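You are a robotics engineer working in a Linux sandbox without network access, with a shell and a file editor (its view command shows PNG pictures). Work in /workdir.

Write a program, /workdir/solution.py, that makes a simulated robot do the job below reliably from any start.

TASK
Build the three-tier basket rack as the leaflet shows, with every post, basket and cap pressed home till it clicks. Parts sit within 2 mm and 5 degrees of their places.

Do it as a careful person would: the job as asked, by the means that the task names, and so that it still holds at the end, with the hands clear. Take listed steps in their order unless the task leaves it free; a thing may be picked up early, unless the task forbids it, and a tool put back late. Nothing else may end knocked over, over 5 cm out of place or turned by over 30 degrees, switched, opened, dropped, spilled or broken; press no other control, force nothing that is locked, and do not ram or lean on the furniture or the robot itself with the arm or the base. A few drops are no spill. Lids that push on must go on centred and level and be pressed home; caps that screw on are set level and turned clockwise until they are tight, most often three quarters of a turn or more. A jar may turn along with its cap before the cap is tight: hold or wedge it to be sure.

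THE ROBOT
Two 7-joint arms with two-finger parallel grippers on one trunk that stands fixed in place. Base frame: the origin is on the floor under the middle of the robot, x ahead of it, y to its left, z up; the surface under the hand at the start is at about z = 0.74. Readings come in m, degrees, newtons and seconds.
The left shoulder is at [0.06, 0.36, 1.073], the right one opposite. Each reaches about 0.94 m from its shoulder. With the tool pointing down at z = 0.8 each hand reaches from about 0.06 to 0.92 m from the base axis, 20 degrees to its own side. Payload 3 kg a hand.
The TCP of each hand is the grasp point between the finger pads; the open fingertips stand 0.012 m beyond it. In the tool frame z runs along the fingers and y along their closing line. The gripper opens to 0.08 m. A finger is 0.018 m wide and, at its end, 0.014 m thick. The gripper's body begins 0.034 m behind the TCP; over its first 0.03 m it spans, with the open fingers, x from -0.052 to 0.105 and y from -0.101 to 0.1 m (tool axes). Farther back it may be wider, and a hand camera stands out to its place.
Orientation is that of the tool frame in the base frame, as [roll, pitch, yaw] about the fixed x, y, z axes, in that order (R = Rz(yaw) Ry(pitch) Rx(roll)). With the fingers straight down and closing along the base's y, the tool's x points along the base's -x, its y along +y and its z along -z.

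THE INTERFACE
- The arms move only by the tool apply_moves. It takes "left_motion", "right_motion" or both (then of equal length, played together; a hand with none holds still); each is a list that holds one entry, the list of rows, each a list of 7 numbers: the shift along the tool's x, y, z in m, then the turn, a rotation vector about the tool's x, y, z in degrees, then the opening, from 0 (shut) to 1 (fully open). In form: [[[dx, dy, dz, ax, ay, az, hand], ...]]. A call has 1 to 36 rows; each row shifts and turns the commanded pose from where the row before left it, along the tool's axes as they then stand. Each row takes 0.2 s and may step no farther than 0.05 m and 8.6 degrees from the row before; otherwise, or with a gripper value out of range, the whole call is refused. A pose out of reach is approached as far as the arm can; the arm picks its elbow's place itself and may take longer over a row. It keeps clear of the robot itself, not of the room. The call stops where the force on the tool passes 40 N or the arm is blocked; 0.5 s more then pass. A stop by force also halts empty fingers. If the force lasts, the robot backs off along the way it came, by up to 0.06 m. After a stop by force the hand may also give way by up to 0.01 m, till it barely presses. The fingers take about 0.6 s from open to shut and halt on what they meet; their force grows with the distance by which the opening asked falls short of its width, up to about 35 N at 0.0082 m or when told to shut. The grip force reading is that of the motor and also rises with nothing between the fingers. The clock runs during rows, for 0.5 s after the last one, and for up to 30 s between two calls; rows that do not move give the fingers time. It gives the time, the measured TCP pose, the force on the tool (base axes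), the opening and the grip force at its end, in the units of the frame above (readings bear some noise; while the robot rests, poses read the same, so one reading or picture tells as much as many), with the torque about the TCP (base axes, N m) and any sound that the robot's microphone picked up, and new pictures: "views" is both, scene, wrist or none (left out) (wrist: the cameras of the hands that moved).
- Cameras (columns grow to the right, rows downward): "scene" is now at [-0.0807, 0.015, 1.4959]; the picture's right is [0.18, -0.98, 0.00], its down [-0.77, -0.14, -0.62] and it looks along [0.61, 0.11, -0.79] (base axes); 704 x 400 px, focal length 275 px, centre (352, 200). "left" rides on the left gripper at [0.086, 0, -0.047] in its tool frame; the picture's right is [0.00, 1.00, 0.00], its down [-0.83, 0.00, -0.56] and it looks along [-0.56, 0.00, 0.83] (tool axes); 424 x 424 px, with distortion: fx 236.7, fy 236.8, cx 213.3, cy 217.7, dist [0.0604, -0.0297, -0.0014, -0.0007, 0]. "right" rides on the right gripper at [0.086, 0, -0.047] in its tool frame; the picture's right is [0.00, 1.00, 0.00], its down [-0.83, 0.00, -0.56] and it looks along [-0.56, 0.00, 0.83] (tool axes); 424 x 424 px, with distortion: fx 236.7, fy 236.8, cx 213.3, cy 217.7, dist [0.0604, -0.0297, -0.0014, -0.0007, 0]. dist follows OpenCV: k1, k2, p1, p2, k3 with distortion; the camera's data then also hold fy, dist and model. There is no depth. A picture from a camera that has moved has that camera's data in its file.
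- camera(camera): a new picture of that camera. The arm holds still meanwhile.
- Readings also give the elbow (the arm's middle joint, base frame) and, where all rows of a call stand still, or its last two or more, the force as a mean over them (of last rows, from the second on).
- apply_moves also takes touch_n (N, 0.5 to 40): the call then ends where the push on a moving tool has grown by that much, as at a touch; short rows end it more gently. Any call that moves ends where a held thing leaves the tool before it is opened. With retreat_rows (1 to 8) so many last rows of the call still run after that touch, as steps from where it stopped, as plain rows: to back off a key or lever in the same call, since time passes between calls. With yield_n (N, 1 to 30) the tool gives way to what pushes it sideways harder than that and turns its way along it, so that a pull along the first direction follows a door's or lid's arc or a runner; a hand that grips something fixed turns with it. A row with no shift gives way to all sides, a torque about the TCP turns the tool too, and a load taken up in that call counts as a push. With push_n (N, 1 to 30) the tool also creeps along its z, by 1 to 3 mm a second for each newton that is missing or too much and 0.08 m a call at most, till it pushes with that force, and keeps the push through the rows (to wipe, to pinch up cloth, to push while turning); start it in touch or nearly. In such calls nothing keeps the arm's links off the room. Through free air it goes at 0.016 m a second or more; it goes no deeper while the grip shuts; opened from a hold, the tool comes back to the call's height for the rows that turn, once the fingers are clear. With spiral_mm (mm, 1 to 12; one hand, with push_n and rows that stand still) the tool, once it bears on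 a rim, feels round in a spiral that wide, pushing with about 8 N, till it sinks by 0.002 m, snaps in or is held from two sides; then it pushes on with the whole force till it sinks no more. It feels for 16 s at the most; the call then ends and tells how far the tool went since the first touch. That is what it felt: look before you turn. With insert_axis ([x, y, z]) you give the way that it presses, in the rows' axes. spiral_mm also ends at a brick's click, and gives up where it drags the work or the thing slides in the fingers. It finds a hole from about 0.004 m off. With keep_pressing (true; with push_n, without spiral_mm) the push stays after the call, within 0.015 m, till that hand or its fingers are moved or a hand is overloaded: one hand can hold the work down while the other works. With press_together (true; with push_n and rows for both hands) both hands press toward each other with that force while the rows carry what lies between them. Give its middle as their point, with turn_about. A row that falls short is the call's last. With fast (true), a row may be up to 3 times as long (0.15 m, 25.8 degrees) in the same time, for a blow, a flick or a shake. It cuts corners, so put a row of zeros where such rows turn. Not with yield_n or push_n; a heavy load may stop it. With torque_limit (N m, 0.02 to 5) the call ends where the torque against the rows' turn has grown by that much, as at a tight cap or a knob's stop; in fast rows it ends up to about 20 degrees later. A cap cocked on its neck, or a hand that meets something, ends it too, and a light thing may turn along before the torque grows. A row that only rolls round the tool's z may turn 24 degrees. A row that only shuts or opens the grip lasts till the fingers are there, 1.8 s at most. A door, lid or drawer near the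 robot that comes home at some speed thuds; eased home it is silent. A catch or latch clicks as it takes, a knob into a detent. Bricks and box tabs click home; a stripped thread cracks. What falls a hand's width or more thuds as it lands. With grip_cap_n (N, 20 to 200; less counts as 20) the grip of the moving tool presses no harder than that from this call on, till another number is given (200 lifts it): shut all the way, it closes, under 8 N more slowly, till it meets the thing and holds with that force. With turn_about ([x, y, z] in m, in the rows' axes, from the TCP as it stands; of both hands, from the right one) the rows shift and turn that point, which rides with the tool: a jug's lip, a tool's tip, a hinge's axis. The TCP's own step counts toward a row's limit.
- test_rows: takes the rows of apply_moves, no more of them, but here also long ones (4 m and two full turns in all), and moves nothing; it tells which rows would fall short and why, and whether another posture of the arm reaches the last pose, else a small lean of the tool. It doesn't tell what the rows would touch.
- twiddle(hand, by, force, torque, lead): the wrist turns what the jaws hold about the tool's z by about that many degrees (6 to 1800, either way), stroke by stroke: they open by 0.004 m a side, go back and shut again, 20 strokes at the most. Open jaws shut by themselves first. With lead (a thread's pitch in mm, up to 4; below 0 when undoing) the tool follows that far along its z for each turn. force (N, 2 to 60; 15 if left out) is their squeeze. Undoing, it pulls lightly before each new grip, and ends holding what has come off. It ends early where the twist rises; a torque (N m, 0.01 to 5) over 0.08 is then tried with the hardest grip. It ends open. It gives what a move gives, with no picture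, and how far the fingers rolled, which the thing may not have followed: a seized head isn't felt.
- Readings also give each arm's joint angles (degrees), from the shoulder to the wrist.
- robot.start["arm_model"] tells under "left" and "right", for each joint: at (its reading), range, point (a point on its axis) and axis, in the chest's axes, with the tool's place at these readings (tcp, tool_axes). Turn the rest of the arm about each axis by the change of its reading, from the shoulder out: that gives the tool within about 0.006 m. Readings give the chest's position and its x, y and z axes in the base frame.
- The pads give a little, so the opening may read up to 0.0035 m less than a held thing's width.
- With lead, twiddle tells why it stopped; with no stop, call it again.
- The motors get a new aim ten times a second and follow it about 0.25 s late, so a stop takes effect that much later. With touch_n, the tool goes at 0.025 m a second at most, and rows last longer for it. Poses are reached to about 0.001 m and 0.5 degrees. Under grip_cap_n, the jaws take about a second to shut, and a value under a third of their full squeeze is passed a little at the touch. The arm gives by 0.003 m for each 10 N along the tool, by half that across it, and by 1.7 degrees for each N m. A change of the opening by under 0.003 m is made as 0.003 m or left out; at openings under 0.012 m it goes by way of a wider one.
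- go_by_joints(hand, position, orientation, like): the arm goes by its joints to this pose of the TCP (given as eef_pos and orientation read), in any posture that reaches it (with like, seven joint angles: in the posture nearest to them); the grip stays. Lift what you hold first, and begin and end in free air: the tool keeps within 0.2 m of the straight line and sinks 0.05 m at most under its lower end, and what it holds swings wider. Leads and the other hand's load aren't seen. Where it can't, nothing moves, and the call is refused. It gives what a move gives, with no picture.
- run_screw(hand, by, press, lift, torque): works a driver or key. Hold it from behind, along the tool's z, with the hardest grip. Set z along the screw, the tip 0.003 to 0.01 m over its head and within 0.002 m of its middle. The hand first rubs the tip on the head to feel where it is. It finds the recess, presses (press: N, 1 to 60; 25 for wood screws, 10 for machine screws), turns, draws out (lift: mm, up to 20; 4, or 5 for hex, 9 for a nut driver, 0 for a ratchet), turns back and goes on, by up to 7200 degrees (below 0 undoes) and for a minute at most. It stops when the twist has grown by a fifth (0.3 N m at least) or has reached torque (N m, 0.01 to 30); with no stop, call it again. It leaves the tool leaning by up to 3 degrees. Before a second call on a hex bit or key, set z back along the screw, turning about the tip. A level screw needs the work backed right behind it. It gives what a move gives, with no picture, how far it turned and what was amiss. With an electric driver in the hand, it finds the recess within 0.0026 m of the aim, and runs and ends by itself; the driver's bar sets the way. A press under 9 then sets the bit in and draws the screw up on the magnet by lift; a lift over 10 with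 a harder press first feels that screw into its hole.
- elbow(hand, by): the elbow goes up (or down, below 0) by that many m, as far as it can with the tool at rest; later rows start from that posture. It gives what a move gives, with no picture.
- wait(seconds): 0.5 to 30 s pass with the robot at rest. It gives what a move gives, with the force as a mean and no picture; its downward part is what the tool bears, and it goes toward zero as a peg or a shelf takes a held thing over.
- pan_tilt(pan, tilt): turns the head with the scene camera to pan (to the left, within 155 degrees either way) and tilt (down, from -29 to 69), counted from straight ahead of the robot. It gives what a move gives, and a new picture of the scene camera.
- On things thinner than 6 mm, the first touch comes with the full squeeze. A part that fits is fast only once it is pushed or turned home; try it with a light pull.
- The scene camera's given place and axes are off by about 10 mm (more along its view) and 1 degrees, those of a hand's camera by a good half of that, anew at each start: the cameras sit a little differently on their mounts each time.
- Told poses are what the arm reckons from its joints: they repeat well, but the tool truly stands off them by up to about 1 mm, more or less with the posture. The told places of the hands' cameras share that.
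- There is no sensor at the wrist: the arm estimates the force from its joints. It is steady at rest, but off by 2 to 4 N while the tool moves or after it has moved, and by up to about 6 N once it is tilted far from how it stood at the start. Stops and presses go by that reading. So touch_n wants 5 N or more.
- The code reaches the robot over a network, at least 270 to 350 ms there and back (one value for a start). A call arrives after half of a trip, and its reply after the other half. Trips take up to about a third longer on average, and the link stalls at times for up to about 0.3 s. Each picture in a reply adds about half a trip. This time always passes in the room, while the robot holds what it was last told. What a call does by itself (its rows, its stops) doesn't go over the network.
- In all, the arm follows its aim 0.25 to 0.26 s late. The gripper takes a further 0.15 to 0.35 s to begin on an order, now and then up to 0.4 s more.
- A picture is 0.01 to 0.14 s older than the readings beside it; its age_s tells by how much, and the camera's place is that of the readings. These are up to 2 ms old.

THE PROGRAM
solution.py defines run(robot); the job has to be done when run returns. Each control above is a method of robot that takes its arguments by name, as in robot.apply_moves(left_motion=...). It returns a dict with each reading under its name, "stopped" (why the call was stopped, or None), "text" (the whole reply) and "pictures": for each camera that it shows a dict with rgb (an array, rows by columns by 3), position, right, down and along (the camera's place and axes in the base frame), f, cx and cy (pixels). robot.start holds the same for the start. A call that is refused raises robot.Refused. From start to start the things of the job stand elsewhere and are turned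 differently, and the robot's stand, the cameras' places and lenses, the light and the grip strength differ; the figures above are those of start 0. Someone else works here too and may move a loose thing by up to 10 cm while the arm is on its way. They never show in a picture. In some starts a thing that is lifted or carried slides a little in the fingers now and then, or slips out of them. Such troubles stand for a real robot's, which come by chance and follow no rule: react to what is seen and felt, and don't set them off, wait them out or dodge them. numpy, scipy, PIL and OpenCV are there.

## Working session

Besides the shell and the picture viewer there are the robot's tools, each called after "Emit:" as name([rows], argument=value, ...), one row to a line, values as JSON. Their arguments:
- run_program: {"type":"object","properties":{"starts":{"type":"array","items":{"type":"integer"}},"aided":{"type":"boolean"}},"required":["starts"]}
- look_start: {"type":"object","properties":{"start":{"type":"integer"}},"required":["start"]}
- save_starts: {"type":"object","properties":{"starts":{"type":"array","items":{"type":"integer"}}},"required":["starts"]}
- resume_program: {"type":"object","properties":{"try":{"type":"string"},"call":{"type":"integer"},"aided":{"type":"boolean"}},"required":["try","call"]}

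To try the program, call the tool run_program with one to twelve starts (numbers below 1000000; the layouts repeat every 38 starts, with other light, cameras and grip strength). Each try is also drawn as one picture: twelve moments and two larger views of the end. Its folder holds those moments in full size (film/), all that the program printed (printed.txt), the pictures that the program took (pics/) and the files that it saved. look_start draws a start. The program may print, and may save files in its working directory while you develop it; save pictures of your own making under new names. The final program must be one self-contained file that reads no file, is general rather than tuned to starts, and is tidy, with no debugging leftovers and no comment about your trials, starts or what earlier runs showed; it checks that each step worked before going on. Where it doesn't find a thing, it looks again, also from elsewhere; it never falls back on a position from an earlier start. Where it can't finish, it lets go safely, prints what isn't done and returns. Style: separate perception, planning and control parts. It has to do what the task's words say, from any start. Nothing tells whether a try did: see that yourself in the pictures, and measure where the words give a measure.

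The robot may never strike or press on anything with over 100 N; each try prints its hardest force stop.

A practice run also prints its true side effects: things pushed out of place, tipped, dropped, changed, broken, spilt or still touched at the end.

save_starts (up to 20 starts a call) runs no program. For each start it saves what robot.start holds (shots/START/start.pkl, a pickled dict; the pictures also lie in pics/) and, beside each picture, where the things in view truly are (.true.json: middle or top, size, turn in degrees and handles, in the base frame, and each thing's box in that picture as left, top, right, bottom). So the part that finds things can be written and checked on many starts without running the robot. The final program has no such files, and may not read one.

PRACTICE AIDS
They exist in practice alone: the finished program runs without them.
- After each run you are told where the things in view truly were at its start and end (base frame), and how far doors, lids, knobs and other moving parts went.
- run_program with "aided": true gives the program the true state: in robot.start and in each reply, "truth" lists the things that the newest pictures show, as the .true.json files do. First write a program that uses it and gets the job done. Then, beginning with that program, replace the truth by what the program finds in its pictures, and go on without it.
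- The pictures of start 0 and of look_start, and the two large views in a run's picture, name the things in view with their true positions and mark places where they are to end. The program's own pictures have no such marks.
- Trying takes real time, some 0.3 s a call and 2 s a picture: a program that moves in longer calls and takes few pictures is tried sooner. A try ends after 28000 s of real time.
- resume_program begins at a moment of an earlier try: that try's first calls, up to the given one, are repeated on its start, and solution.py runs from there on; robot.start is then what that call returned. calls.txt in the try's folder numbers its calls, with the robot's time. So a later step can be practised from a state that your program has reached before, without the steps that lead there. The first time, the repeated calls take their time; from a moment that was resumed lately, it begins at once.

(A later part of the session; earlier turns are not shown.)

Emit:
run_program(starts=[279,285,287,288,290,292,293,294,298,300,302,303])

```text
start 279: the program ran to its end; ended at 1030 s after 620 calls; force stops 0; side effects: none; picture: runs/046_start279/film.png
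truly, at the start (base frame, m): footed blue basket middle [0.619, 0.011, 0.767], turned 156.0 degrees; white basket divider middle [0.495, 0.372, 0.774], turned -106.0 degrees; white basket divider middle [0.505, -0.267, 0.774], turned -87.0 degrees; pink basket middle [0.731, 0.315, 0.772], turned -99.0 degrees; yellow basket middle [0.727, -0.208, 0.772], turned 174.0 degrees; grey post middle [0.575, 0.443, 0.793], turned 74.0 degrees; grey post middle [0.559, 0.385, 0.793], turned 74.0 degrees; grey post middle [0.543, 0.327, 0.793], turned 74.0 degrees; grey post middle [0.527, 0.27, 0.793], turned 74.0 degrees; grey post middle [0.559, -0.174, 0.793], turned 93.0 degrees; grey post middle [0.562, -0.234, 0.793], turned 93.0 degrees; grey post middle [0.565, -0.294, 0.793], turned 93.0 degrees; grey post middle [0.568, -0.354, 0.793], turned 93.0 degrees; grey dome cap middle [0.542, 0.477, 0.761], turned 101.0 degrees; grey dome cap middle [0.418, 0.343, 0.752], turned 104.0 degrees; grey dome cap middle [0.523, -0.135, 0.761], turned 92.0 degrees
truly, at the end (base frame, m): footed blue basket middle [0.652, 0.045, 0.767], turned -92.0 degrees; white basket divider middle [0.652, 0.079, 0.952], turned -2.0 degrees; white basket divider middle [0.652, 0.01, 0.952], turned 178.0 degrees; pink basket middle [0.652, 0.045, 0.859], turned 88.0 degrees; yellow basket middle [0.652, 0.045, 0.947], turned -92.0 degrees; grey post middle [0.594, 0.151, 0.914], turned 53.0 degrees; grey post middle [0.594, 0.151, 0.826], turned 22.0 degrees; grey post middle [0.718, 0.146, 0.914], turned 53.0 degrees; grey post middle [0.71, -0.062, 0.826], turned 156.0 degrees; grey post middle [0.587, -0.057, 0.914], turned 111.0 degrees; grey post middle [0.71, -0.062, 0.914],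 turned 141.0 degrees; grey post middle [0.587, -0.057, 0.826], turned 141.0 degrees; grey dome cap middle [0.718, 0.146, 0.972], turned 80.0 degrees; grey dome cap middle [0.594, 0.151, 0.972], turned -111.0 degrees; grey dome cap middle [0.71, -0.062, 0.972], turned -145.0 degrees; grey dome cap middle [0.587, -0.057, 0.972], turned 117.0 degrees
The rack is built.

start 285: the program ran to its end; ended at 1254 s after 809 calls; force stops 0; side effects: none; picture: runs/046_start285/film.png
truly, at the start (base frame, m): footed blue basket middle [0.633, 0.071, 0.767], turned -172.0 degrees; white basket divider middle [0.546, 0.357, 0.774], turned -92.0 degrees; white basket divider middle [0.532, -0.255, 0.774], turned -90.0 degrees; pink basket middle [0.781, 0.327, 0.772], turned 113.0 degrees; yellow basket middle [0.736, -0.285, 0.772], turned 64.0 degrees; grey post middle [0.608, 0.445, 0.793], turned 88.0 degrees; grey post middle [0.605, 0.385, 0.793], turned 88.0 degrees; grey post middle [0.602, 0.325, 0.793], turned 88.0 degrees; grey post middle [0.6, 0.265, 0.793], turned 88.0 degrees; grey post middle [0.59, -0.165, 0.793], turned 90.0 degrees; grey post middle [0.59, -0.225, 0.793], turned 90.0 degrees; grey post middle [0.59, -0.285, 0.793], turned 90.0 degrees; grey post middle [0.59, -0.345, 0.793], turned 90.0 degrees; grey dome cap middle [0.615, 0.525, 0.752], turned -61.0 degrees; grey dome cap middle [0.582, 0.226, 0.761], turned 169.0 degrees; grey dome cap middle [0.603, -0.106, 0.752], turned -150.0 degrees
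truly, at the end (base frame, m): footed blue basket middle [0.684, 0.037, 0.767], turned 88.0 degrees; white basket divider middle [0.686, 0.071, 0.952], turned -2.0 degrees; white basket divider middle [0.682, 0.003, 0.952], turned 178.0 degrees; pink basket middle [0.684, 0.037, 0.859], turned 88.0 degrees; yellow basket middle [0.684, 0.037, 0.947], turned 88.0 degrees; grey post middle [0.626, 0.144, 0.914], turned 65.0 degrees; grey post middle [0.75, 0.139, 0.914], turned 35.0 degrees; grey post middle [0.626, 0.144, 0.826], turned 35.0 degrees; grey post middle [0.742, -0.069, 0.826], turned 153.0 degrees; grey post middle [0.618, -0.064, 0.826], turned 153.0 degrees; grey post middle [0.618, -0.064, 0.914], turned 108.0 degrees; grey post middle [0.742, -0.069, 0.914], turned 153.0 degrees; grey dome cap middle [0.618, -0.064, 0.972], turned 102.0 degrees; grey dome cap middle [0.75, 0.139, 0.972], turned -150.0 degrees; grey dome cap middle [0.626, 0.144, 0.972], turned 101.0 degrees; grey dome cap middle [0.742, -0.069, 0.972], turned -150.0 degrees
Trying again: the yellow basket slipped out of the fingers.
Trying again: the cap slipped out of the fingers.
The rack is built.

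start 287: the program ran to its end; ended at 1316 s after 832 calls; force stops 0; side effects: none; picture: runs/046_start287/film.png
truly, at the start (base frame, m): footed blue basket middle [0.632, 0.024, 0.767], turned 107.0 degrees; white basket divider middle [0.432, 0.355, 0.774], turned -90.0 degrees; white basket divider middle [0.455, -0.274, 0.774], turned -89.0 degrees; pink basket middle [0.62, 0.317, 0.772], turned -79.0 degrees; yellow basket middle [0.674, -0.29, 0.772], turned 59.0 degrees; grey post middle [0.49, 0.445, 0.793], turned 90.0 degrees; grey post middle [0.49, 0.385, 0.793], turned 90.0 degrees; grey post middle [0.49, 0.325, 0.793], turned 90.0 degrees; grey post middle [0.49, 0.265, 0.793], turned 90.0 degrees; grey post middle [0.511, -0.183, 0.793], turned 91.0 degrees; grey post middle [0.512, -0.243, 0.793], turned 91.0 degrees; grey post middle [0.513, -0.303, 0.793], turned 91.0 degrees; grey post middle [0.514, -0.363, 0.793], turned 91.0 degrees; grey dome cap middle [0.409, 0.466, 0.761], turned -147.0 degrees; grey dome cap middle [0.567, 0.502, 0.752], turned 96.0 degrees; grey dome cap middle [0.416, -0.094, 0.752], turned 134.0 degrees
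truly, at the end (base frame, m): footed blue basket middle [0.677, 0.053, 0.767], turned 88.0 degrees; white basket divider middle [0.679, 0.087, 0.952], turned -1.0 degrees; white basket divider middle [0.676, 0.019, 0.952], turned 179.0 degrees; pink basket middle [0.677, 0.053, 0.859], turned -92.0 degrees; yellow basket middle [0.677, 0.053, 0.947], turned 88.0 degrees; grey post middle [0.618, 0.158, 0.914], turned 68.0 degrees; grey post middle [0.742, 0.155, 0.914], turned 69.0 degrees; grey post middle [0.618, 0.158, 0.826], turned 113.0 degrees; grey post middle [0.737, -0.053, 0.826], turned 155.0 degrees; grey post middle [0.613, -0.049, 0.826], turned 109.0 degrees; grey post middle [0.613, -0.049, 0.914], turned 110.0 degrees; grey post middle [0.737, -0.053, 0.914], turned 157.0 degrees; grey dome cap middle [0.618, 0.158, 0.972], turned -169.0 degrees; grey dome cap middle [0.742, 0.155, 0.972], turned 75.0 degrees; grey dome cap middle [0.613, -0.049, 0.972], turned 159.0 degrees; pink basket board middle [0.545, 0.355, 0.751], turned -90.0 degrees
Trying again: the left arm fell short of its goal.
Trying again: the fingers missed the cap.
Trying again: the cap slipped out of the fingers.
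Trying again: the cap slipped out of the fingers.
The rack is built.

start 288: the program ran to its end; ended at 964 s after 606 calls; force stops 0; side effects: none; picture: runs/046_start288/film.png
truly, at the start (base frame, m): footed blue basket middle [0.706, 0.035, 0.767], turned -176.0 degrees; white basket divider middle [0.532, 0.355, 0.774], turned -90.0 degrees; white basket divider middle [0.55, -0.276, 0.774], turned -86.0 degrees; pink basket middle [0.798, 0.346, 0.771], turned 95.0 degrees; yellow basket middle [0.797, -0.302, 0.772], turned -119.0 degrees; grey post middle [0.59, 0.445, 0.793], turned 90.0 degrees; grey post middle [0.59, 0.385, 0.793], turned 90.0 degrees; grey post middle [0.59, 0.325, 0.793], turned 90.0 degrees; grey post middle [0.59, 0.265, 0.793], turned 90.0 degrees; grey post middle [0.602, -0.183, 0.793], turned 94.0 degrees; grey post middle [0.606, -0.243, 0.793], turned 94.0 degrees; grey post middle [0.609, -0.303, 0.793], turned 94.0 degrees; grey post middle [0.613, -0.363, 0.793], turned 94.0 degrees; grey dome cap middle [0.558, 0.505, 0.752], turned 130.0 degrees; grey dome cap middle [0.489, 0.209, 0.752], turned -155.0 degrees; grey dome cap middle [0.512, 0.006, 0.752], turned -3.0 degrees
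truly, at the end (base frame, m): footed blue basket middle [0.679, 0.032, 0.767], turned 90.0 degrees; white basket divider middle [0.68, 0.066, 0.952], turned 0.0 degrees; white basket divider middle [0.68, -0.002, 0.952], turned -180.0 degrees; pink basket middle [0.679, 0.032, 0.859], turned -90.0 degrees; yellow basket middle [0.679, 0.032, 0.947], turned -90.0 degrees; grey post middle [0.618, 0.137, 0.914], turned 70.0 degrees; grey post middle [0.742, 0.136, 0.914], turned 115.0 degrees; grey post middle [0.618, 0.137, 0.826], turned 114.0 degrees; grey post middle [0.74, -0.072, 0.826], turned 143.0 degrees; grey post middle [0.616, -0.071, 0.914], turned 113.0 degrees; grey post middle [0.74, -0.072, 0.914], turned 143.0 degrees; grey post middle [0.616, -0.071, 0.826], turned 143.0 degrees; grey dome cap middle [0.618, 0.137, 0.972], turned 79.0 degrees; grey dome cap middle [0.742, 0.136, 0.972], turned 169.0 degrees; grey dome cap middle [0.74, -0.072, 0.972], turned 16.0 degrees; grey dome cap middle [0.616, -0.071, 0.972], turned -158.0 degrees
The rack is built.

start 290: the program ran to its end; ended at 966 s after 614 calls; force stops 0; side effects: none; picture: runs/046_start290/film.png
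truly, at the start (base frame, m): footed blue basket middle [0.531, -0.052, 0.767], turned 89.0 degrees; white basket divider middle [0.418, 0.253, 0.774], turned -87.0 degrees; white basket divider middle [0.432, -0.355, 0.774], turned -90.0 degrees; pink basket middle [0.647, 0.221, 0.772], turned -67.0 degrees; yellow basket middle [0.663, -0.414, 0.772], turned 13.0 degrees; grey post middle [0.471, 0.346, 0.793], turned 93.0 degrees; grey post middle [0.474, 0.286, 0.793], turned 93.0 degrees; grey post middle [0.478, 0.226, 0.793], turned 93.0 degrees; grey post middle [0.481, 0.166, 0.793], turned 93.0 degrees; grey post middle [0.49, -0.265, 0.793], turned 90.0 degrees; grey post middle [0.49, -0.325, 0.793], turned 90.0 degrees; grey post middle [0.49, -0.385, 0.793], turned 90.0 degrees; grey post middle [0.49, -0.445, 0.793], turned 90.0 degrees; grey dome cap middle [0.487, 0.381, 0.761], turned 99.0 degrees; grey dome cap middle [0.574, 0.382, 0.761], turned -74.0 degrees; grey dome cap middle [0.414, -0.167, 0.752], turned 153.0 degrees
truly, at the end (base frame, m): footed blue basket middle [0.624, -0.075, 0.767], turned 88.0 degrees; white basket divider middle [0.626, -0.041, 0.952], turned -1.0 degrees; white basket divider middle [0.622, -0.109, 0.952], turned 179.0 degrees; pink basket middle [0.624, -0.075, 0.859], turned -92.0 degrees; yellow basket middle [0.624, -0.075, 0.947], turned 88.0 degrees; grey post middle [0.565, 0.031, 0.914], turned 72.0 degrees; grey post middle [0.689, 0.028, 0.914], turned 102.0 degrees; grey post middle [0.565, 0.031, 0.826], turned 103.0 degrees; grey post middle [0.683, -0.18, 0.826], turned 152.0 degrees; grey post middle [0.559, -0.177, 0.914], turned 107.0 degrees; grey post middle [0.683, -0.18, 0.914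], turned 153.0 degrees; grey post middle [0.559, -0.177, 0.826], turned 153.0 degrees; grey dome cap middle [0.565, 0.031, 0.972], turned -178.0 degrees; grey dome cap middle [0.689, 0.028, 0.972], turned -97.0 degrees; grey dome cap middle [0.683, -0.18, 0.972], turned 171.0 degrees; grey dome cap middle [0.559, -0.177, 0.972], turned 90.0 degrees
Trying again: the fingers missed the cap.
The rack is built.

start 292: the program ran to its end; ended at 969 s after 596 calls; force stops 0; side effects: none; picture: runs/046_start292/film.png
truly, at the start (base frame, m): footed blue basket middle [0.652, 0.015, 0.767], turned -89.0 degrees; white basket divider middle [0.527, 0.314, 0.774], turned -93.0 degrees; white basket divider middle [0.521, -0.301, 0.774], turned -87.0 degrees; pink basket middle [0.759, 0.329, 0.772], turned -65.0 degrees; yellow basket middle [0.751, -0.268, 0.772], turned 179.0 degrees; grey post middle [0.591, 0.4, 0.793], turned 87.0 degrees; grey post middle [0.587, 0.34, 0.793], turned 87.0 degrees; grey post middle [0.583, 0.281, 0.793], turned 87.0 degrees; grey post middle [0.58, 0.221, 0.793], turned 87.0 degrees; grey post middle [0.575, -0.208, 0.793], turned 93.0 degrees; grey post middle [0.578, -0.268, 0.793], turned 93.0 degrees; grey post middle [0.581, -0.328, 0.793], turned 93.0 degrees; grey post middle [0.583, -0.388, 0.793], turned 93.0 degrees; grey dome cap middle [0.505, 0.413, 0.761], turned -60.0 degrees; grey dome cap middle [0.521, 0.209, 0.761], turned 87.0 degrees; grey dome cap middle [0.526, -0.079, 0.752], turned 65.0 degrees
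truly, at the end (base frame, m): footed blue basket middle [0.692, 0.011, 0.767], turned -90.0 degrees; white basket divider middle [0.692, 0.045, 0.952], turned 0.0 degrees; pink basket middle [0.692, 0.011, 0.859], turned -90.0 degrees; yellow basket middle [0.692, 0.011, 0.947], turned -90.0 degrees; grey post middle [0.63, 0.115, 0.914], turned 66.0 degrees; grey post middle [0.754, 0.115, 0.914], turned 22.0 degrees; grey post middle [0.63, 0.115, 0.826], turned 36.0 degrees; grey post middle [0.753, -0.093, 0.826], turned 158.0 degrees; grey post middle [0.629, -0.093, 0.914], turned 113.0 degrees; grey post middle [0.753, -0.093, 0.914], turned 143.0 degrees; grey post middle [0.629, -0.093, 0.826], turned 143.0 degrees; grey dome cap middle [0.754, 0.115, 0.972], turned -79.0 degrees; grey dome cap middle [0.63, 0.115, 0.972], turned 52.0 degrees; grey dome cap middle [0.753, -0.093, 0.972], turned 144.0 degrees; grey dome cap middle [0.629, -0.093, 0.972], turned -87.0 degrees
The rack is built.

start 293: the program ran to its end; ended at 978 s after 621 calls; force stops 0; side effects: none; picture: runs/046_start293/film.png
truly, at the start (base frame, m): footed blue basket middle [0.66, 0.059, 0.767], turned -4.0 degrees; white basket divider middle [0.532, 0.355, 0.774], turned -90.0 degrees; white basket divider middle [0.522, -0.271, 0.774], turned -91.0 degrees; pink basket middle [0.755, 0.302, 0.772], turned -22.0 degrees; yellow basket middle [0.703, -0.287, 0.772], turned -77.0 degrees; grey post middle [0.59, 0.445, 0.793], turned 90.0 degrees; grey post middle [0.59, 0.385, 0.793], turned 90.0 degrees; grey post middle [0.59, 0.325, 0.793], turned 90.0 degrees; grey post middle [0.59, 0.265, 0.793], turned 90.0 degrees; grey post middle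 [0.581, -0.182, 0.793], turned 89.0 degrees; grey post middle [0.581, -0.242, 0.793], turned 89.0 degrees; grey post middle [0.58, -0.302, 0.793], turned 89.0 degrees; grey post middle [0.579, -0.362, 0.793], turned 89.0 degrees; grey dome cap middle [0.58, 0.483, 0.761], turned -24.0 degrees; grey dome cap middle [0.701, 0.488, 0.761], turned 155.0 degrees; grey dome cap middle [0.546, -0.089, 0.752], turned 19.0 degrees
truly, at the end (base frame, m): footed blue basket middle [0.69, 0.024, 0.767], turned -93.0 degrees; white basket divider middle [0.691, 0.058, 0.952], turned -3.0 degrees; white basket divider middle [0.689, -0.01, 0.952], turned 177.0 degrees; pink basket middle [0.69, 0.024, 0.859], turned -93.0 degrees; yellow basket middle [0.69, 0.024, 0.947], turned 87.0 degrees; grey post middle [0.634, 0.132, 0.914], turned 67.0 degrees; grey post middle [0.634, 0.132, 0.826], turned 112.0 degrees; grey post middle [0.758, 0.125, 0.914], turned 67.0 degrees; grey post middle [0.746, -0.083, 0.826], turned 151.0 degrees; grey post middle [0.622, -0.076, 0.826], turned 61.0 degrees; grey post middle [0.622, -0.076, 0.914], turned 107.0 degrees; grey post middle [0.746, -0.083, 0.914], turned 151.0 degrees; grey dome cap middle [0.634, 0.132, 0.972], turned 57.0 degrees; grey dome cap middle [0.758, 0.125, 0.972], turned 131.0 degrees; grey dome cap middle [0.746, -0.083, 0.972], turned 37.0 degrees; grey dome cap middle [0.622, -0.076, 0.972], turned 120.0 degrees
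Trying again: the fingers missed the cap.
The rack is built.

start 294: the program ran to its end; ended at 1006 s after 621 calls; force stops 0; side effects: none; picture: runs/046_start294/film.png
truly, at the start (base frame, m): footed blue basket middle [0.687, 0.046, 0.767], turned -89.0 degrees; white basket divider middle [0.491, 0.341, 0.774], turned -90.0 degrees; white basket divider middle [0.482, -0.255, 0.774], turned -90.0 degrees; pink basket middle [0.752, 0.356, 0.772], turned -70.0 degrees; yellow basket middle [0.744, -0.29, 0.772], turned -119.0 degrees; grey post middle [0.549, 0.431, 0.793], turned 90.0 degrees; grey post middle [0.549, 0.371, 0.793], turned 90.0 degrees; grey post middle [0.548, 0.311, 0.793], turned 90.0 degrees; grey post middle [0.548, 0.251, 0.793], turned 90.0 degrees; grey post middle [0.54, -0.165, 0.793], turned 90.0 degrees; grey post middle [0.54, -0.225, 0.793], turned 90.0 degrees; grey post middle [0.54, -0.285, 0.793], turned 90.0 degrees; grey post middle [0.54, -0.345, 0.793], turned 90.0 degrees; grey dome cap middle [0.461, 0.375, 0.761], turned 0.0 degrees; grey dome cap middle [0.44, 0.291, 0.752], turned -86.0 degrees; grey dome cap middle [0.451, -0.048, 0.752], turned 147.0 degrees
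truly, at the end (base frame, m): footed blue basket middle [0.657, 0.045, 0.767], turned -93.0 degrees; white basket divider middle [0.66, 0.079, 0.952], turned -3.0 degrees; white basket divider middle [0.654, 0.011, 0.952], turned 177.0 degrees; pink basket middle [0.657, 0.045, 0.859], turned -93.0 degrees; yellow basket middle [0.657, 0.045, 0.947], turned -93.0 degrees; grey post middle [0.6, 0.152, 0.914], turned 67.0 degrees; grey post middle [0.724, 0.146, 0.914], turned 112.0 degrees; grey post middle [0.6, 0.152, 0.826], turned 112.0 degrees; grey post middle [0.714, -0.062, 0.826], turned 153.0 degrees; grey post middle [0.59, -0.056, 0.914], turned 107.0 degrees; grey post middle [0.714, -0.062, 0.914], turned 152.0 degrees; grey post middle [0.59, -0.056, 0.826], turned 152.0 degrees; grey dome cap middle [0.724, 0.146, 0.972], turned -23.0 degrees; grey dome cap middle [0.6, 0.152, 0.972], turned -169.0 degrees; grey dome cap middle [0.714, -0.062, 0.972], turned 164.0 degrees; grey dome cap middle [0.59, -0.056, 0.972], turned 60.0 degrees
The rack is built.

start 298: the program ran to its end; ended at 939 s after 580 calls; force stops 0; side effects: none; picture: runs/046_start298/film.png
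truly, at the start (base frame, m): footed blue basket middle [0.704, 0.067, 0.767], turned 85.0 degrees; white basket divider middle [0.523, 0.372, 0.774], turned -95.0 degrees; white basket divider middle [0.564, -0.27, 0.774], turned -83.0 degrees; pink basket middle [0.751, 0.367, 0.772], turned -67.0 degrees; yellow basket middle [0.776, -0.205, 0.772], turned -102.0 degrees; grey post middle [0.588, 0.457, 0.793], turned 85.0 degrees; grey post middle [0.583, 0.397, 0.793], turned 85.0 degrees; grey post middle [0.578, 0.337, 0.793], turned 85.0 degrees; grey post middle [0.573, 0.277, 0.793], turned 85.0 degrees; grey post middle [0.61, -0.173, 0.793], turned 97.0 degrees; grey post middle [0.617, -0.233, 0.793], turned 97.0 degrees; grey post middle [0.625, -0.292, 0.793], turned 97.0 degrees; grey post middle [0.632, -0.352, 0.793], turned 97.0 degrees; grey dome cap middle [0.526, 0.497, 0.761], turned -172.0 degrees; grey dome cap middle [0.555, 0.24, 0.761], turned -68.0 degrees; grey dome cap middle [0.53, -0.139, 0.761], turned 129.0 degrees
truly, at the end (base frame, m): footed blue basket middle [0.661, 0.053, 0.767], turned 87.0 degrees; white basket divider middle [0.663, 0.087, 0.952], turned -3.0 degrees; white basket divider middle [0.658, 0.019, 0.952], turned 177.0 degrees; pink basket middle [0.661, 0.053, 0.859], turned -93.0 degrees; yellow basket middle [0.661, 0.053, 0.947], turned -93.0 degrees; grey post middle [0.604, 0.16, 0.914], turned 61.0 degrees; grey post middle [0.728, 0.153, 0.914], turned 33.0 degrees; grey post middle [0.604, 0.16, 0.826], turned 33.0 degrees; grey post middle [0.717, -0.054, 0.826], turned 144.0 degrees; grey post middle [0.593, -0.048, 0.914], turned 115.0 degrees; grey post middle [0.717, -0.054, 0.914],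 turned 143.0 degrees; grey post middle [0.593, -0.048, 0.826], turned 144.0 degrees; grey dome cap middle [0.604, 0.16, 0.972], turned -136.0 degrees; grey dome cap middle [0.728, 0.153, 0.972], turned 59.0 degrees; grey dome cap middle [0.593, -0.048, 0.972], turned 145.0 degrees; grey dome cap middle [0.717, -0.054, 0.972], turned -119.0 degrees
The rack is built.

start 300: the program ran to its end; ended at 1474 s after 959 calls; force stops 0; side effects: none; picture: runs/046_start300/film.png
truly, at the start (base frame, m): footed blue basket middle [0.805, 0.056, 0.767], turned -173.0 degrees; white basket divider middle [0.639, 0.377, 0.774], turned -93.0 degrees; white basket divider middle [0.636, -0.248, 0.774], turned -91.0 degrees; pink basket middle [0.858, 0.295, 0.772], turned 174.0 degrees; yellow basket middle [0.877, -0.212, 0.772], turned -46.0 degrees; grey post middle [0.701, 0.464, 0.793], turned 87.0 degrees; grey post middle [0.698, 0.404, 0.793], turned 87.0 degrees; grey post middle [0.695, 0.344, 0.793], turned 87.0 degrees; grey post middle [0.692, 0.284, 0.793], turned 87.0 degrees; grey post middle [0.695, -0.159, 0.793], turned 89.0 degrees; grey post middle [0.695, -0.219, 0.793], turned 89.0 degrees; grey post middle [0.694, -0.279, 0.793], turned 89.0 degrees; grey post middle [0.693, -0.339, 0.793], turned 89.0 degrees; grey dome cap middle [0.585, 0.46, 0.752], turned 126.0 degrees; grey dome cap middle [0.634, 0.207, 0.752], turned 120.0 degrees; grey dome cap middle [0.619, -0.036, 0.752], turned -116.0 degrees
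truly, at the end (base frame, m): footed blue basket middle [0.665, 0.052, 0.767], turned -92.0 degrees; white basket divider middle [0.667, 0.086, 0.952], turned -2.0 degrees; white basket divider middle [0.663, 0.018, 0.952], turned 178.0 degrees; pink basket middle [0.665, 0.052, 0.859], turned -92.0 degrees; yellow basket middle [0.665, 0.052, 0.947], turned -92.0 degrees; grey post middle [0.607, 0.159, 0.914], turned 64.0 degrees; grey post middle [0.731, 0.154, 0.914], turned 35.0 degrees; grey post middle [0.607, 0.159, 0.826], turned 34.0 degrees; grey post middle [0.723, -0.054, 0.826], turned 152.0 degrees; grey post middle [0.723, -0.054, 0.914], turned 107.0 degrees; grey post middle [0.599, -0.049, 0.914], turned 16.0 degrees; grey post middle [0.599, -0.049, 0.826], turned 152.0 degrees; grey dome cap middle [0.731, 0.154, 0.972], turned 134.0 degrees; grey dome cap middle [0.723, -0.054, 0.972], turned 121.0 degrees; grey dome cap middle [0.599, -0.049, 0.972], turned -37.0 degrees; grey dome cap middle [0.607, 0.159, 0.972], turned -168.0 degrees
Trying again: the post slipped out of the fingers.
Trying again: the post slipped out of the fingers.
Trying again: the fingers missed the yellow basket.
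The rack is built.

start 302: the program ran to its end; ended at 1003 s after 662 calls; force stops 0; side effects: none; picture: runs/046_start302/film.png
truly, at the start (base frame, m): footed blue basket middle [0.661, 0.001, 0.767], turned 104.0 degrees; white basket divider middle [0.482, 0.305, 0.774], turned -90.0 degrees; white basket divider middle [0.49, -0.314, 0.774], turned -88.0 degrees; pink basket middle [0.713, 0.36, 0.772], turned 179.0 degrees; yellow basket middle [0.711, -0.321, 0.772], turned -160.0 degrees; grey post middle [0.54, 0.395, 0.793], turned 90.0 degrees; grey post middle [0.54, 0.335, 0.793], turned 90.0 degrees; grey post middle [0.54, 0.275, 0.793], turned 90.0 degrees; grey post middle [0.54, 0.215, 0.793], turned 90.0 degrees; grey post middle [0.545, -0.223, 0.793], turned 92.0 degrees; grey post middle [0.547, -0.283, 0.793], turned 92.0 degrees; grey post middle [0.549, -0.343, 0.793], turned 92.0 degrees; grey post middle [0.551, -0.403, 0.793], turned 92.0 degrees; grey dome cap middle [0.57, 0.43, 0.761], turned 162.0 degrees; grey dome cap middle [0.436, 0.202, 0.752], turned 107.0 degrees; grey dome cap middle [0.473, -0.116, 0.752], turned 99.0 degrees
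truly, at the end (base frame, m): footed blue basket middle [0.632, -0.001, 0.767], turned 90.0 degrees; white basket divider middle [0.633, 0.033, 0.952], turned 0.0 degrees; pink basket middle [0.632, -0.001, 0.859], turned 90.0 degrees; yellow basket middle [0.632, -0.001, 0.947], turned -90.0 degrees; grey post middle [0.57, 0.103, 0.914], turned 70.0 degrees; grey post middle [0.694, 0.103, 0.914], turned 115.0 degrees; grey post middle [0.57, 0.103, 0.826], turned 114.0 degrees; grey post middle [0.694, -0.105, 0.826], turned 156.0 degrees; grey post middle [0.57, -0.105, 0.914], turned 111.0 degrees; grey post middle [0.694, -0.105, 0.914], turned 156.0 degrees; grey post middle [0.57, -0.105, 0.826], turned 142.0 degrees; grey dome cap middle [0.694, 0.103, 0.972], turned 141.0 degrees; grey dome cap middle [0.57, 0.103, 0.972], turned 41.0 degrees; grey dome cap middle [0.57, -0.105, 0.972], turned -151.0 degrees; grey dome cap middle [0.694, -0.105, 0.972], turned -13.0 degrees; pink basket board middle [0.594, 0.305, 0.751], turned -90.0 degrees
Trying again: the fingers missed the yellow basket.
The rack is built.

start 303: the program ran to its end; ended at 2116 s after 1442 calls; force stops 2, the hardest at 40 N; side effects: none; picture: runs/046_start303/film.png
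truly, at the start (base frame, m): footed blue basket middle [0.738, 0.014, 0.767], turned -24.0 degrees; white basket divider middle [0.632, 0.305, 0.774], turned -90.0 degrees; white basket divider middle [0.647, -0.322, 0.774], turned -89.0 degrees; pink basket middle [0.865, 0.313, 0.772], turned 135.0 degrees; yellow basket middle [0.86, -0.259, 0.772], turned -72.0 degrees; grey post middle [0.69, 0.395, 0.793], turned 90.0 degrees; grey post middle [0.69, 0.335, 0.793], turned 90.0 degrees; grey post middle [0.69, 0.275, 0.793], turned 90.0 degrees; grey post middle [0.69, 0.215, 0.793], turned 90.0 degrees; grey post middle [0.704, -0.231, 0.793], turned 91.0 degrees; grey post middle [0.705, -0.291, 0.793], turned 91.0 degrees; grey post middle [0.705, -0.351, 0.793], turned 91.0 degrees; grey post middle [0.706, -0.411, 0.793], turned 91.0 degrees; grey dome cap middle [0.656, 0.484, 0.752], turned 169.0 degrees; grey dome cap middle [0.595, 0.155, 0.752], turned 92.0 degrees; grey dome cap middle [0.606, -0.156, 0.752], turned 134.0 degrees
truly, at the end (base frame, m): footed blue basket middle [0.637, -0.066, 0.767], turned -91.0 degrees; white basket divider middle [0.639, -0.032, 0.952], turned -1.0 degrees; white basket divider middle [0.638, -0.1, 0.952], turned 179.0 degrees; pink basket middle [0.637, -0.066, 0.859], turned 89.0 degrees; yellow basket middle [0.637, -0.066, 0.947], turned -91.0 degrees; grey post middle [0.573, -0.169, 0.914], turned -159.0 degrees; grey post middle [0.701, 0.037, 0.914], turned 114.0 degrees; grey post middle [0.577, 0.039, 0.826], turned 114.0 degrees; grey post middle [0.697, -0.171, 0.826], turned 154.0 degrees; grey post middle [0.697, -0.171, 0.914], turned 110.0 degrees; grey post middle [0.573, -0.169, 0.826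], turned 140.0 degrees; grey post middle [0.577, 0.039, 0.914], turned -145.0 degrees; grey dome cap middle [0.577, 0.039, 0.972], turned -161.0 degrees; grey dome cap middle [0.701, 0.037, 0.972], turned -4.0 degrees; grey dome cap middle [0.697, -0.171, 0.972], turned -102.0 degrees; grey dome cap middle [0.573, -0.169, 0.972], turned 135.0 degrees
Trying again: the post slipped out of the fingers.
Trying again: the fingers missed the post.
Trying again: the fingers missed the post.
Trying again: the fingers missed the post.
Trying again: the post slipped out of the fingers.
Trying again: the fingers missed the post.
The rack is built.
```

```bash
cd /workdir/dev; ls /workdir/runs/046_start287/film | tail -5; python3 - <<'EOF'
from PIL import Image
import glob
ims=[]
for s in (287,292,302):
    fs=sorted(glob.glob(f'/workdir/runs/046_start{s}/film/*'))
    print(fs[-3:])
    im=Image.open(f'/workdir/runs/046_start{s}/film.png'); print(im.size)
EOF
grep -n "TROUBLE" -B6 /workdir/runs/046_start303/log.txt | cut -c1-150 | head -90
```

```text
07_653s.png
08_767s.png
09_947s.png
10_1106s.png
11_1316s.png
['/workdir/runs/046_start287/film/09_947s.png', '/workdir/runs/046_start287/film/10_1106s.png', '/workdir/runs/046_start287/film/11_1316s.png']
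(1280, 1000)
['/workdir/runs/046_start292/film/09_725s.png', '/workdir/runs/046_start292/film/10_849s.png', '/workdir/runs/046_start292/film/11_969s.png']
(1280, 1000)
['/workdir/runs/046_start302/film/09_764s.png', '/workdir/runs/046_start302/film/10_896s.png', '/workdir/runs/046_start302/film/11_1003s.png']
(1280, 1000)
96-  390    elbow left 0.08 -> 0.05 [  2. -34. -14.]
97-  391    elbow left 0.05 -> 0.05 [  2. -34. -14.]
98-  395    locate post (705.0 -410.0 748.8 | 0.0 0.0 0.0) -> (707.1 -411.8 748.8 | -0.1 -0.0 0.0)
99-  401    grip post 0.0162 [-0.4, -0.9, 1.9]
100-  402 fit post right
101-  408    STOP stopped in row 6 (right hand): the held thing left the tool; the commanded pose is now the measured one (620.2 -120.8 897.5 | -179.7
102:  408 TROUBLE the post slipped out of the fingers
--
130-  527    follow [(0.79, array([-0.    , -0.0003, -0.0007])), (0.82, array([ 0.0004, -0.0012,  0.0002]))]
131-  527    locate post (637.9 -178.4 750.3 | 89.9 -0.0 108.1) -> (637.8 -178.7 749.6 | 89.6 -0.0 108.3)
132-  533    STOP stopped in row 1 (right hand): the force on the tool passed its limit at 40 N (the readings are from after the stop); the commanded 
133-  533    TEXT ['stops so far: 1, the hardest at 40 N']
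134-  533    grip post 0.0 [1.2, -0.7, 4.4]
135-  535    TEXT ['stops so far: 1, the hardest at 40 N']
136:  535 TROUBLE the fingers missed the post
--
209-  669    TEXT ['stops so far: 1, the hardest at 40 N']
210-  672    TEXT ['stops so far: 1, the hardest at 40 N']
211-  673    heard thud
212-  673    TEXT ['stops so far: 1, the hardest at 40 N']
213-  673    grip post 0.0 [-2.2, -1.5, 10.8]
214-  676    TEXT ['stops so far: 1, the hardest at 40 N']
215:  676 TROUBLE the fingers missed the post
--
277-  798    TEXT ['stops so far: 1, the hardest at 40 N']
278-  801    TEXT ['stops so far: 1, the hardest at 40 N']
279-  803    STOP stopped in row 1 (right hand): the force on the tool passed its limit at 40 N (the readings are from after the stop); the commanded 
280-  803    TEXT ['stops so far: 2, the hardest at 40 N']
281-  803    grip post 0.0 [0.2, 1.1, 6.1]
282-  805    TEXT ['stops so far: 2, the hardest at 40 N']
283:  805 TROUBLE the fingers missed the post
--
475- 1100    TEXT ['stops so far: 2, the hardest at 40 N']
476- 1100 fit post left
477- 1103    TEXT ['stops so far: 2, the hardest at 40 N']
478- 1105    heard thud
479- 1105    STOP stopped in row 4 (left hand): the held thing left the tool; the commanded pose is now the measured one (629.2 136.9 986.4 | 179.8 0.
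480- 1105    TEXT ['stops so far: 2, the hardest at 40 N']
481: 1105 TROUBLE the post slipped out of the fingers
--
612- 1333    locate post (639.4 167.1 745.6 | 48.2 -2.9 1.6) -> (641.7 167.4 745.7 | 48.6 -2.6 2.0)
613- 1335    TEXT ['stops so far: 2, the hardest at 40 N']
614- 1337    TEXT ['stops so far: 2, the hardest at 40 N']
615- 1339    TEXT ['stops so far: 2, the hardest at 40 N']
616- 1339    grip post 0.0 [-0.3, 0.0, 1.0]
617- 1341    TEXT ['stops so far: 2, the hardest at 40 N']
618: 1341 TROUBLE the fingers missed the post
```

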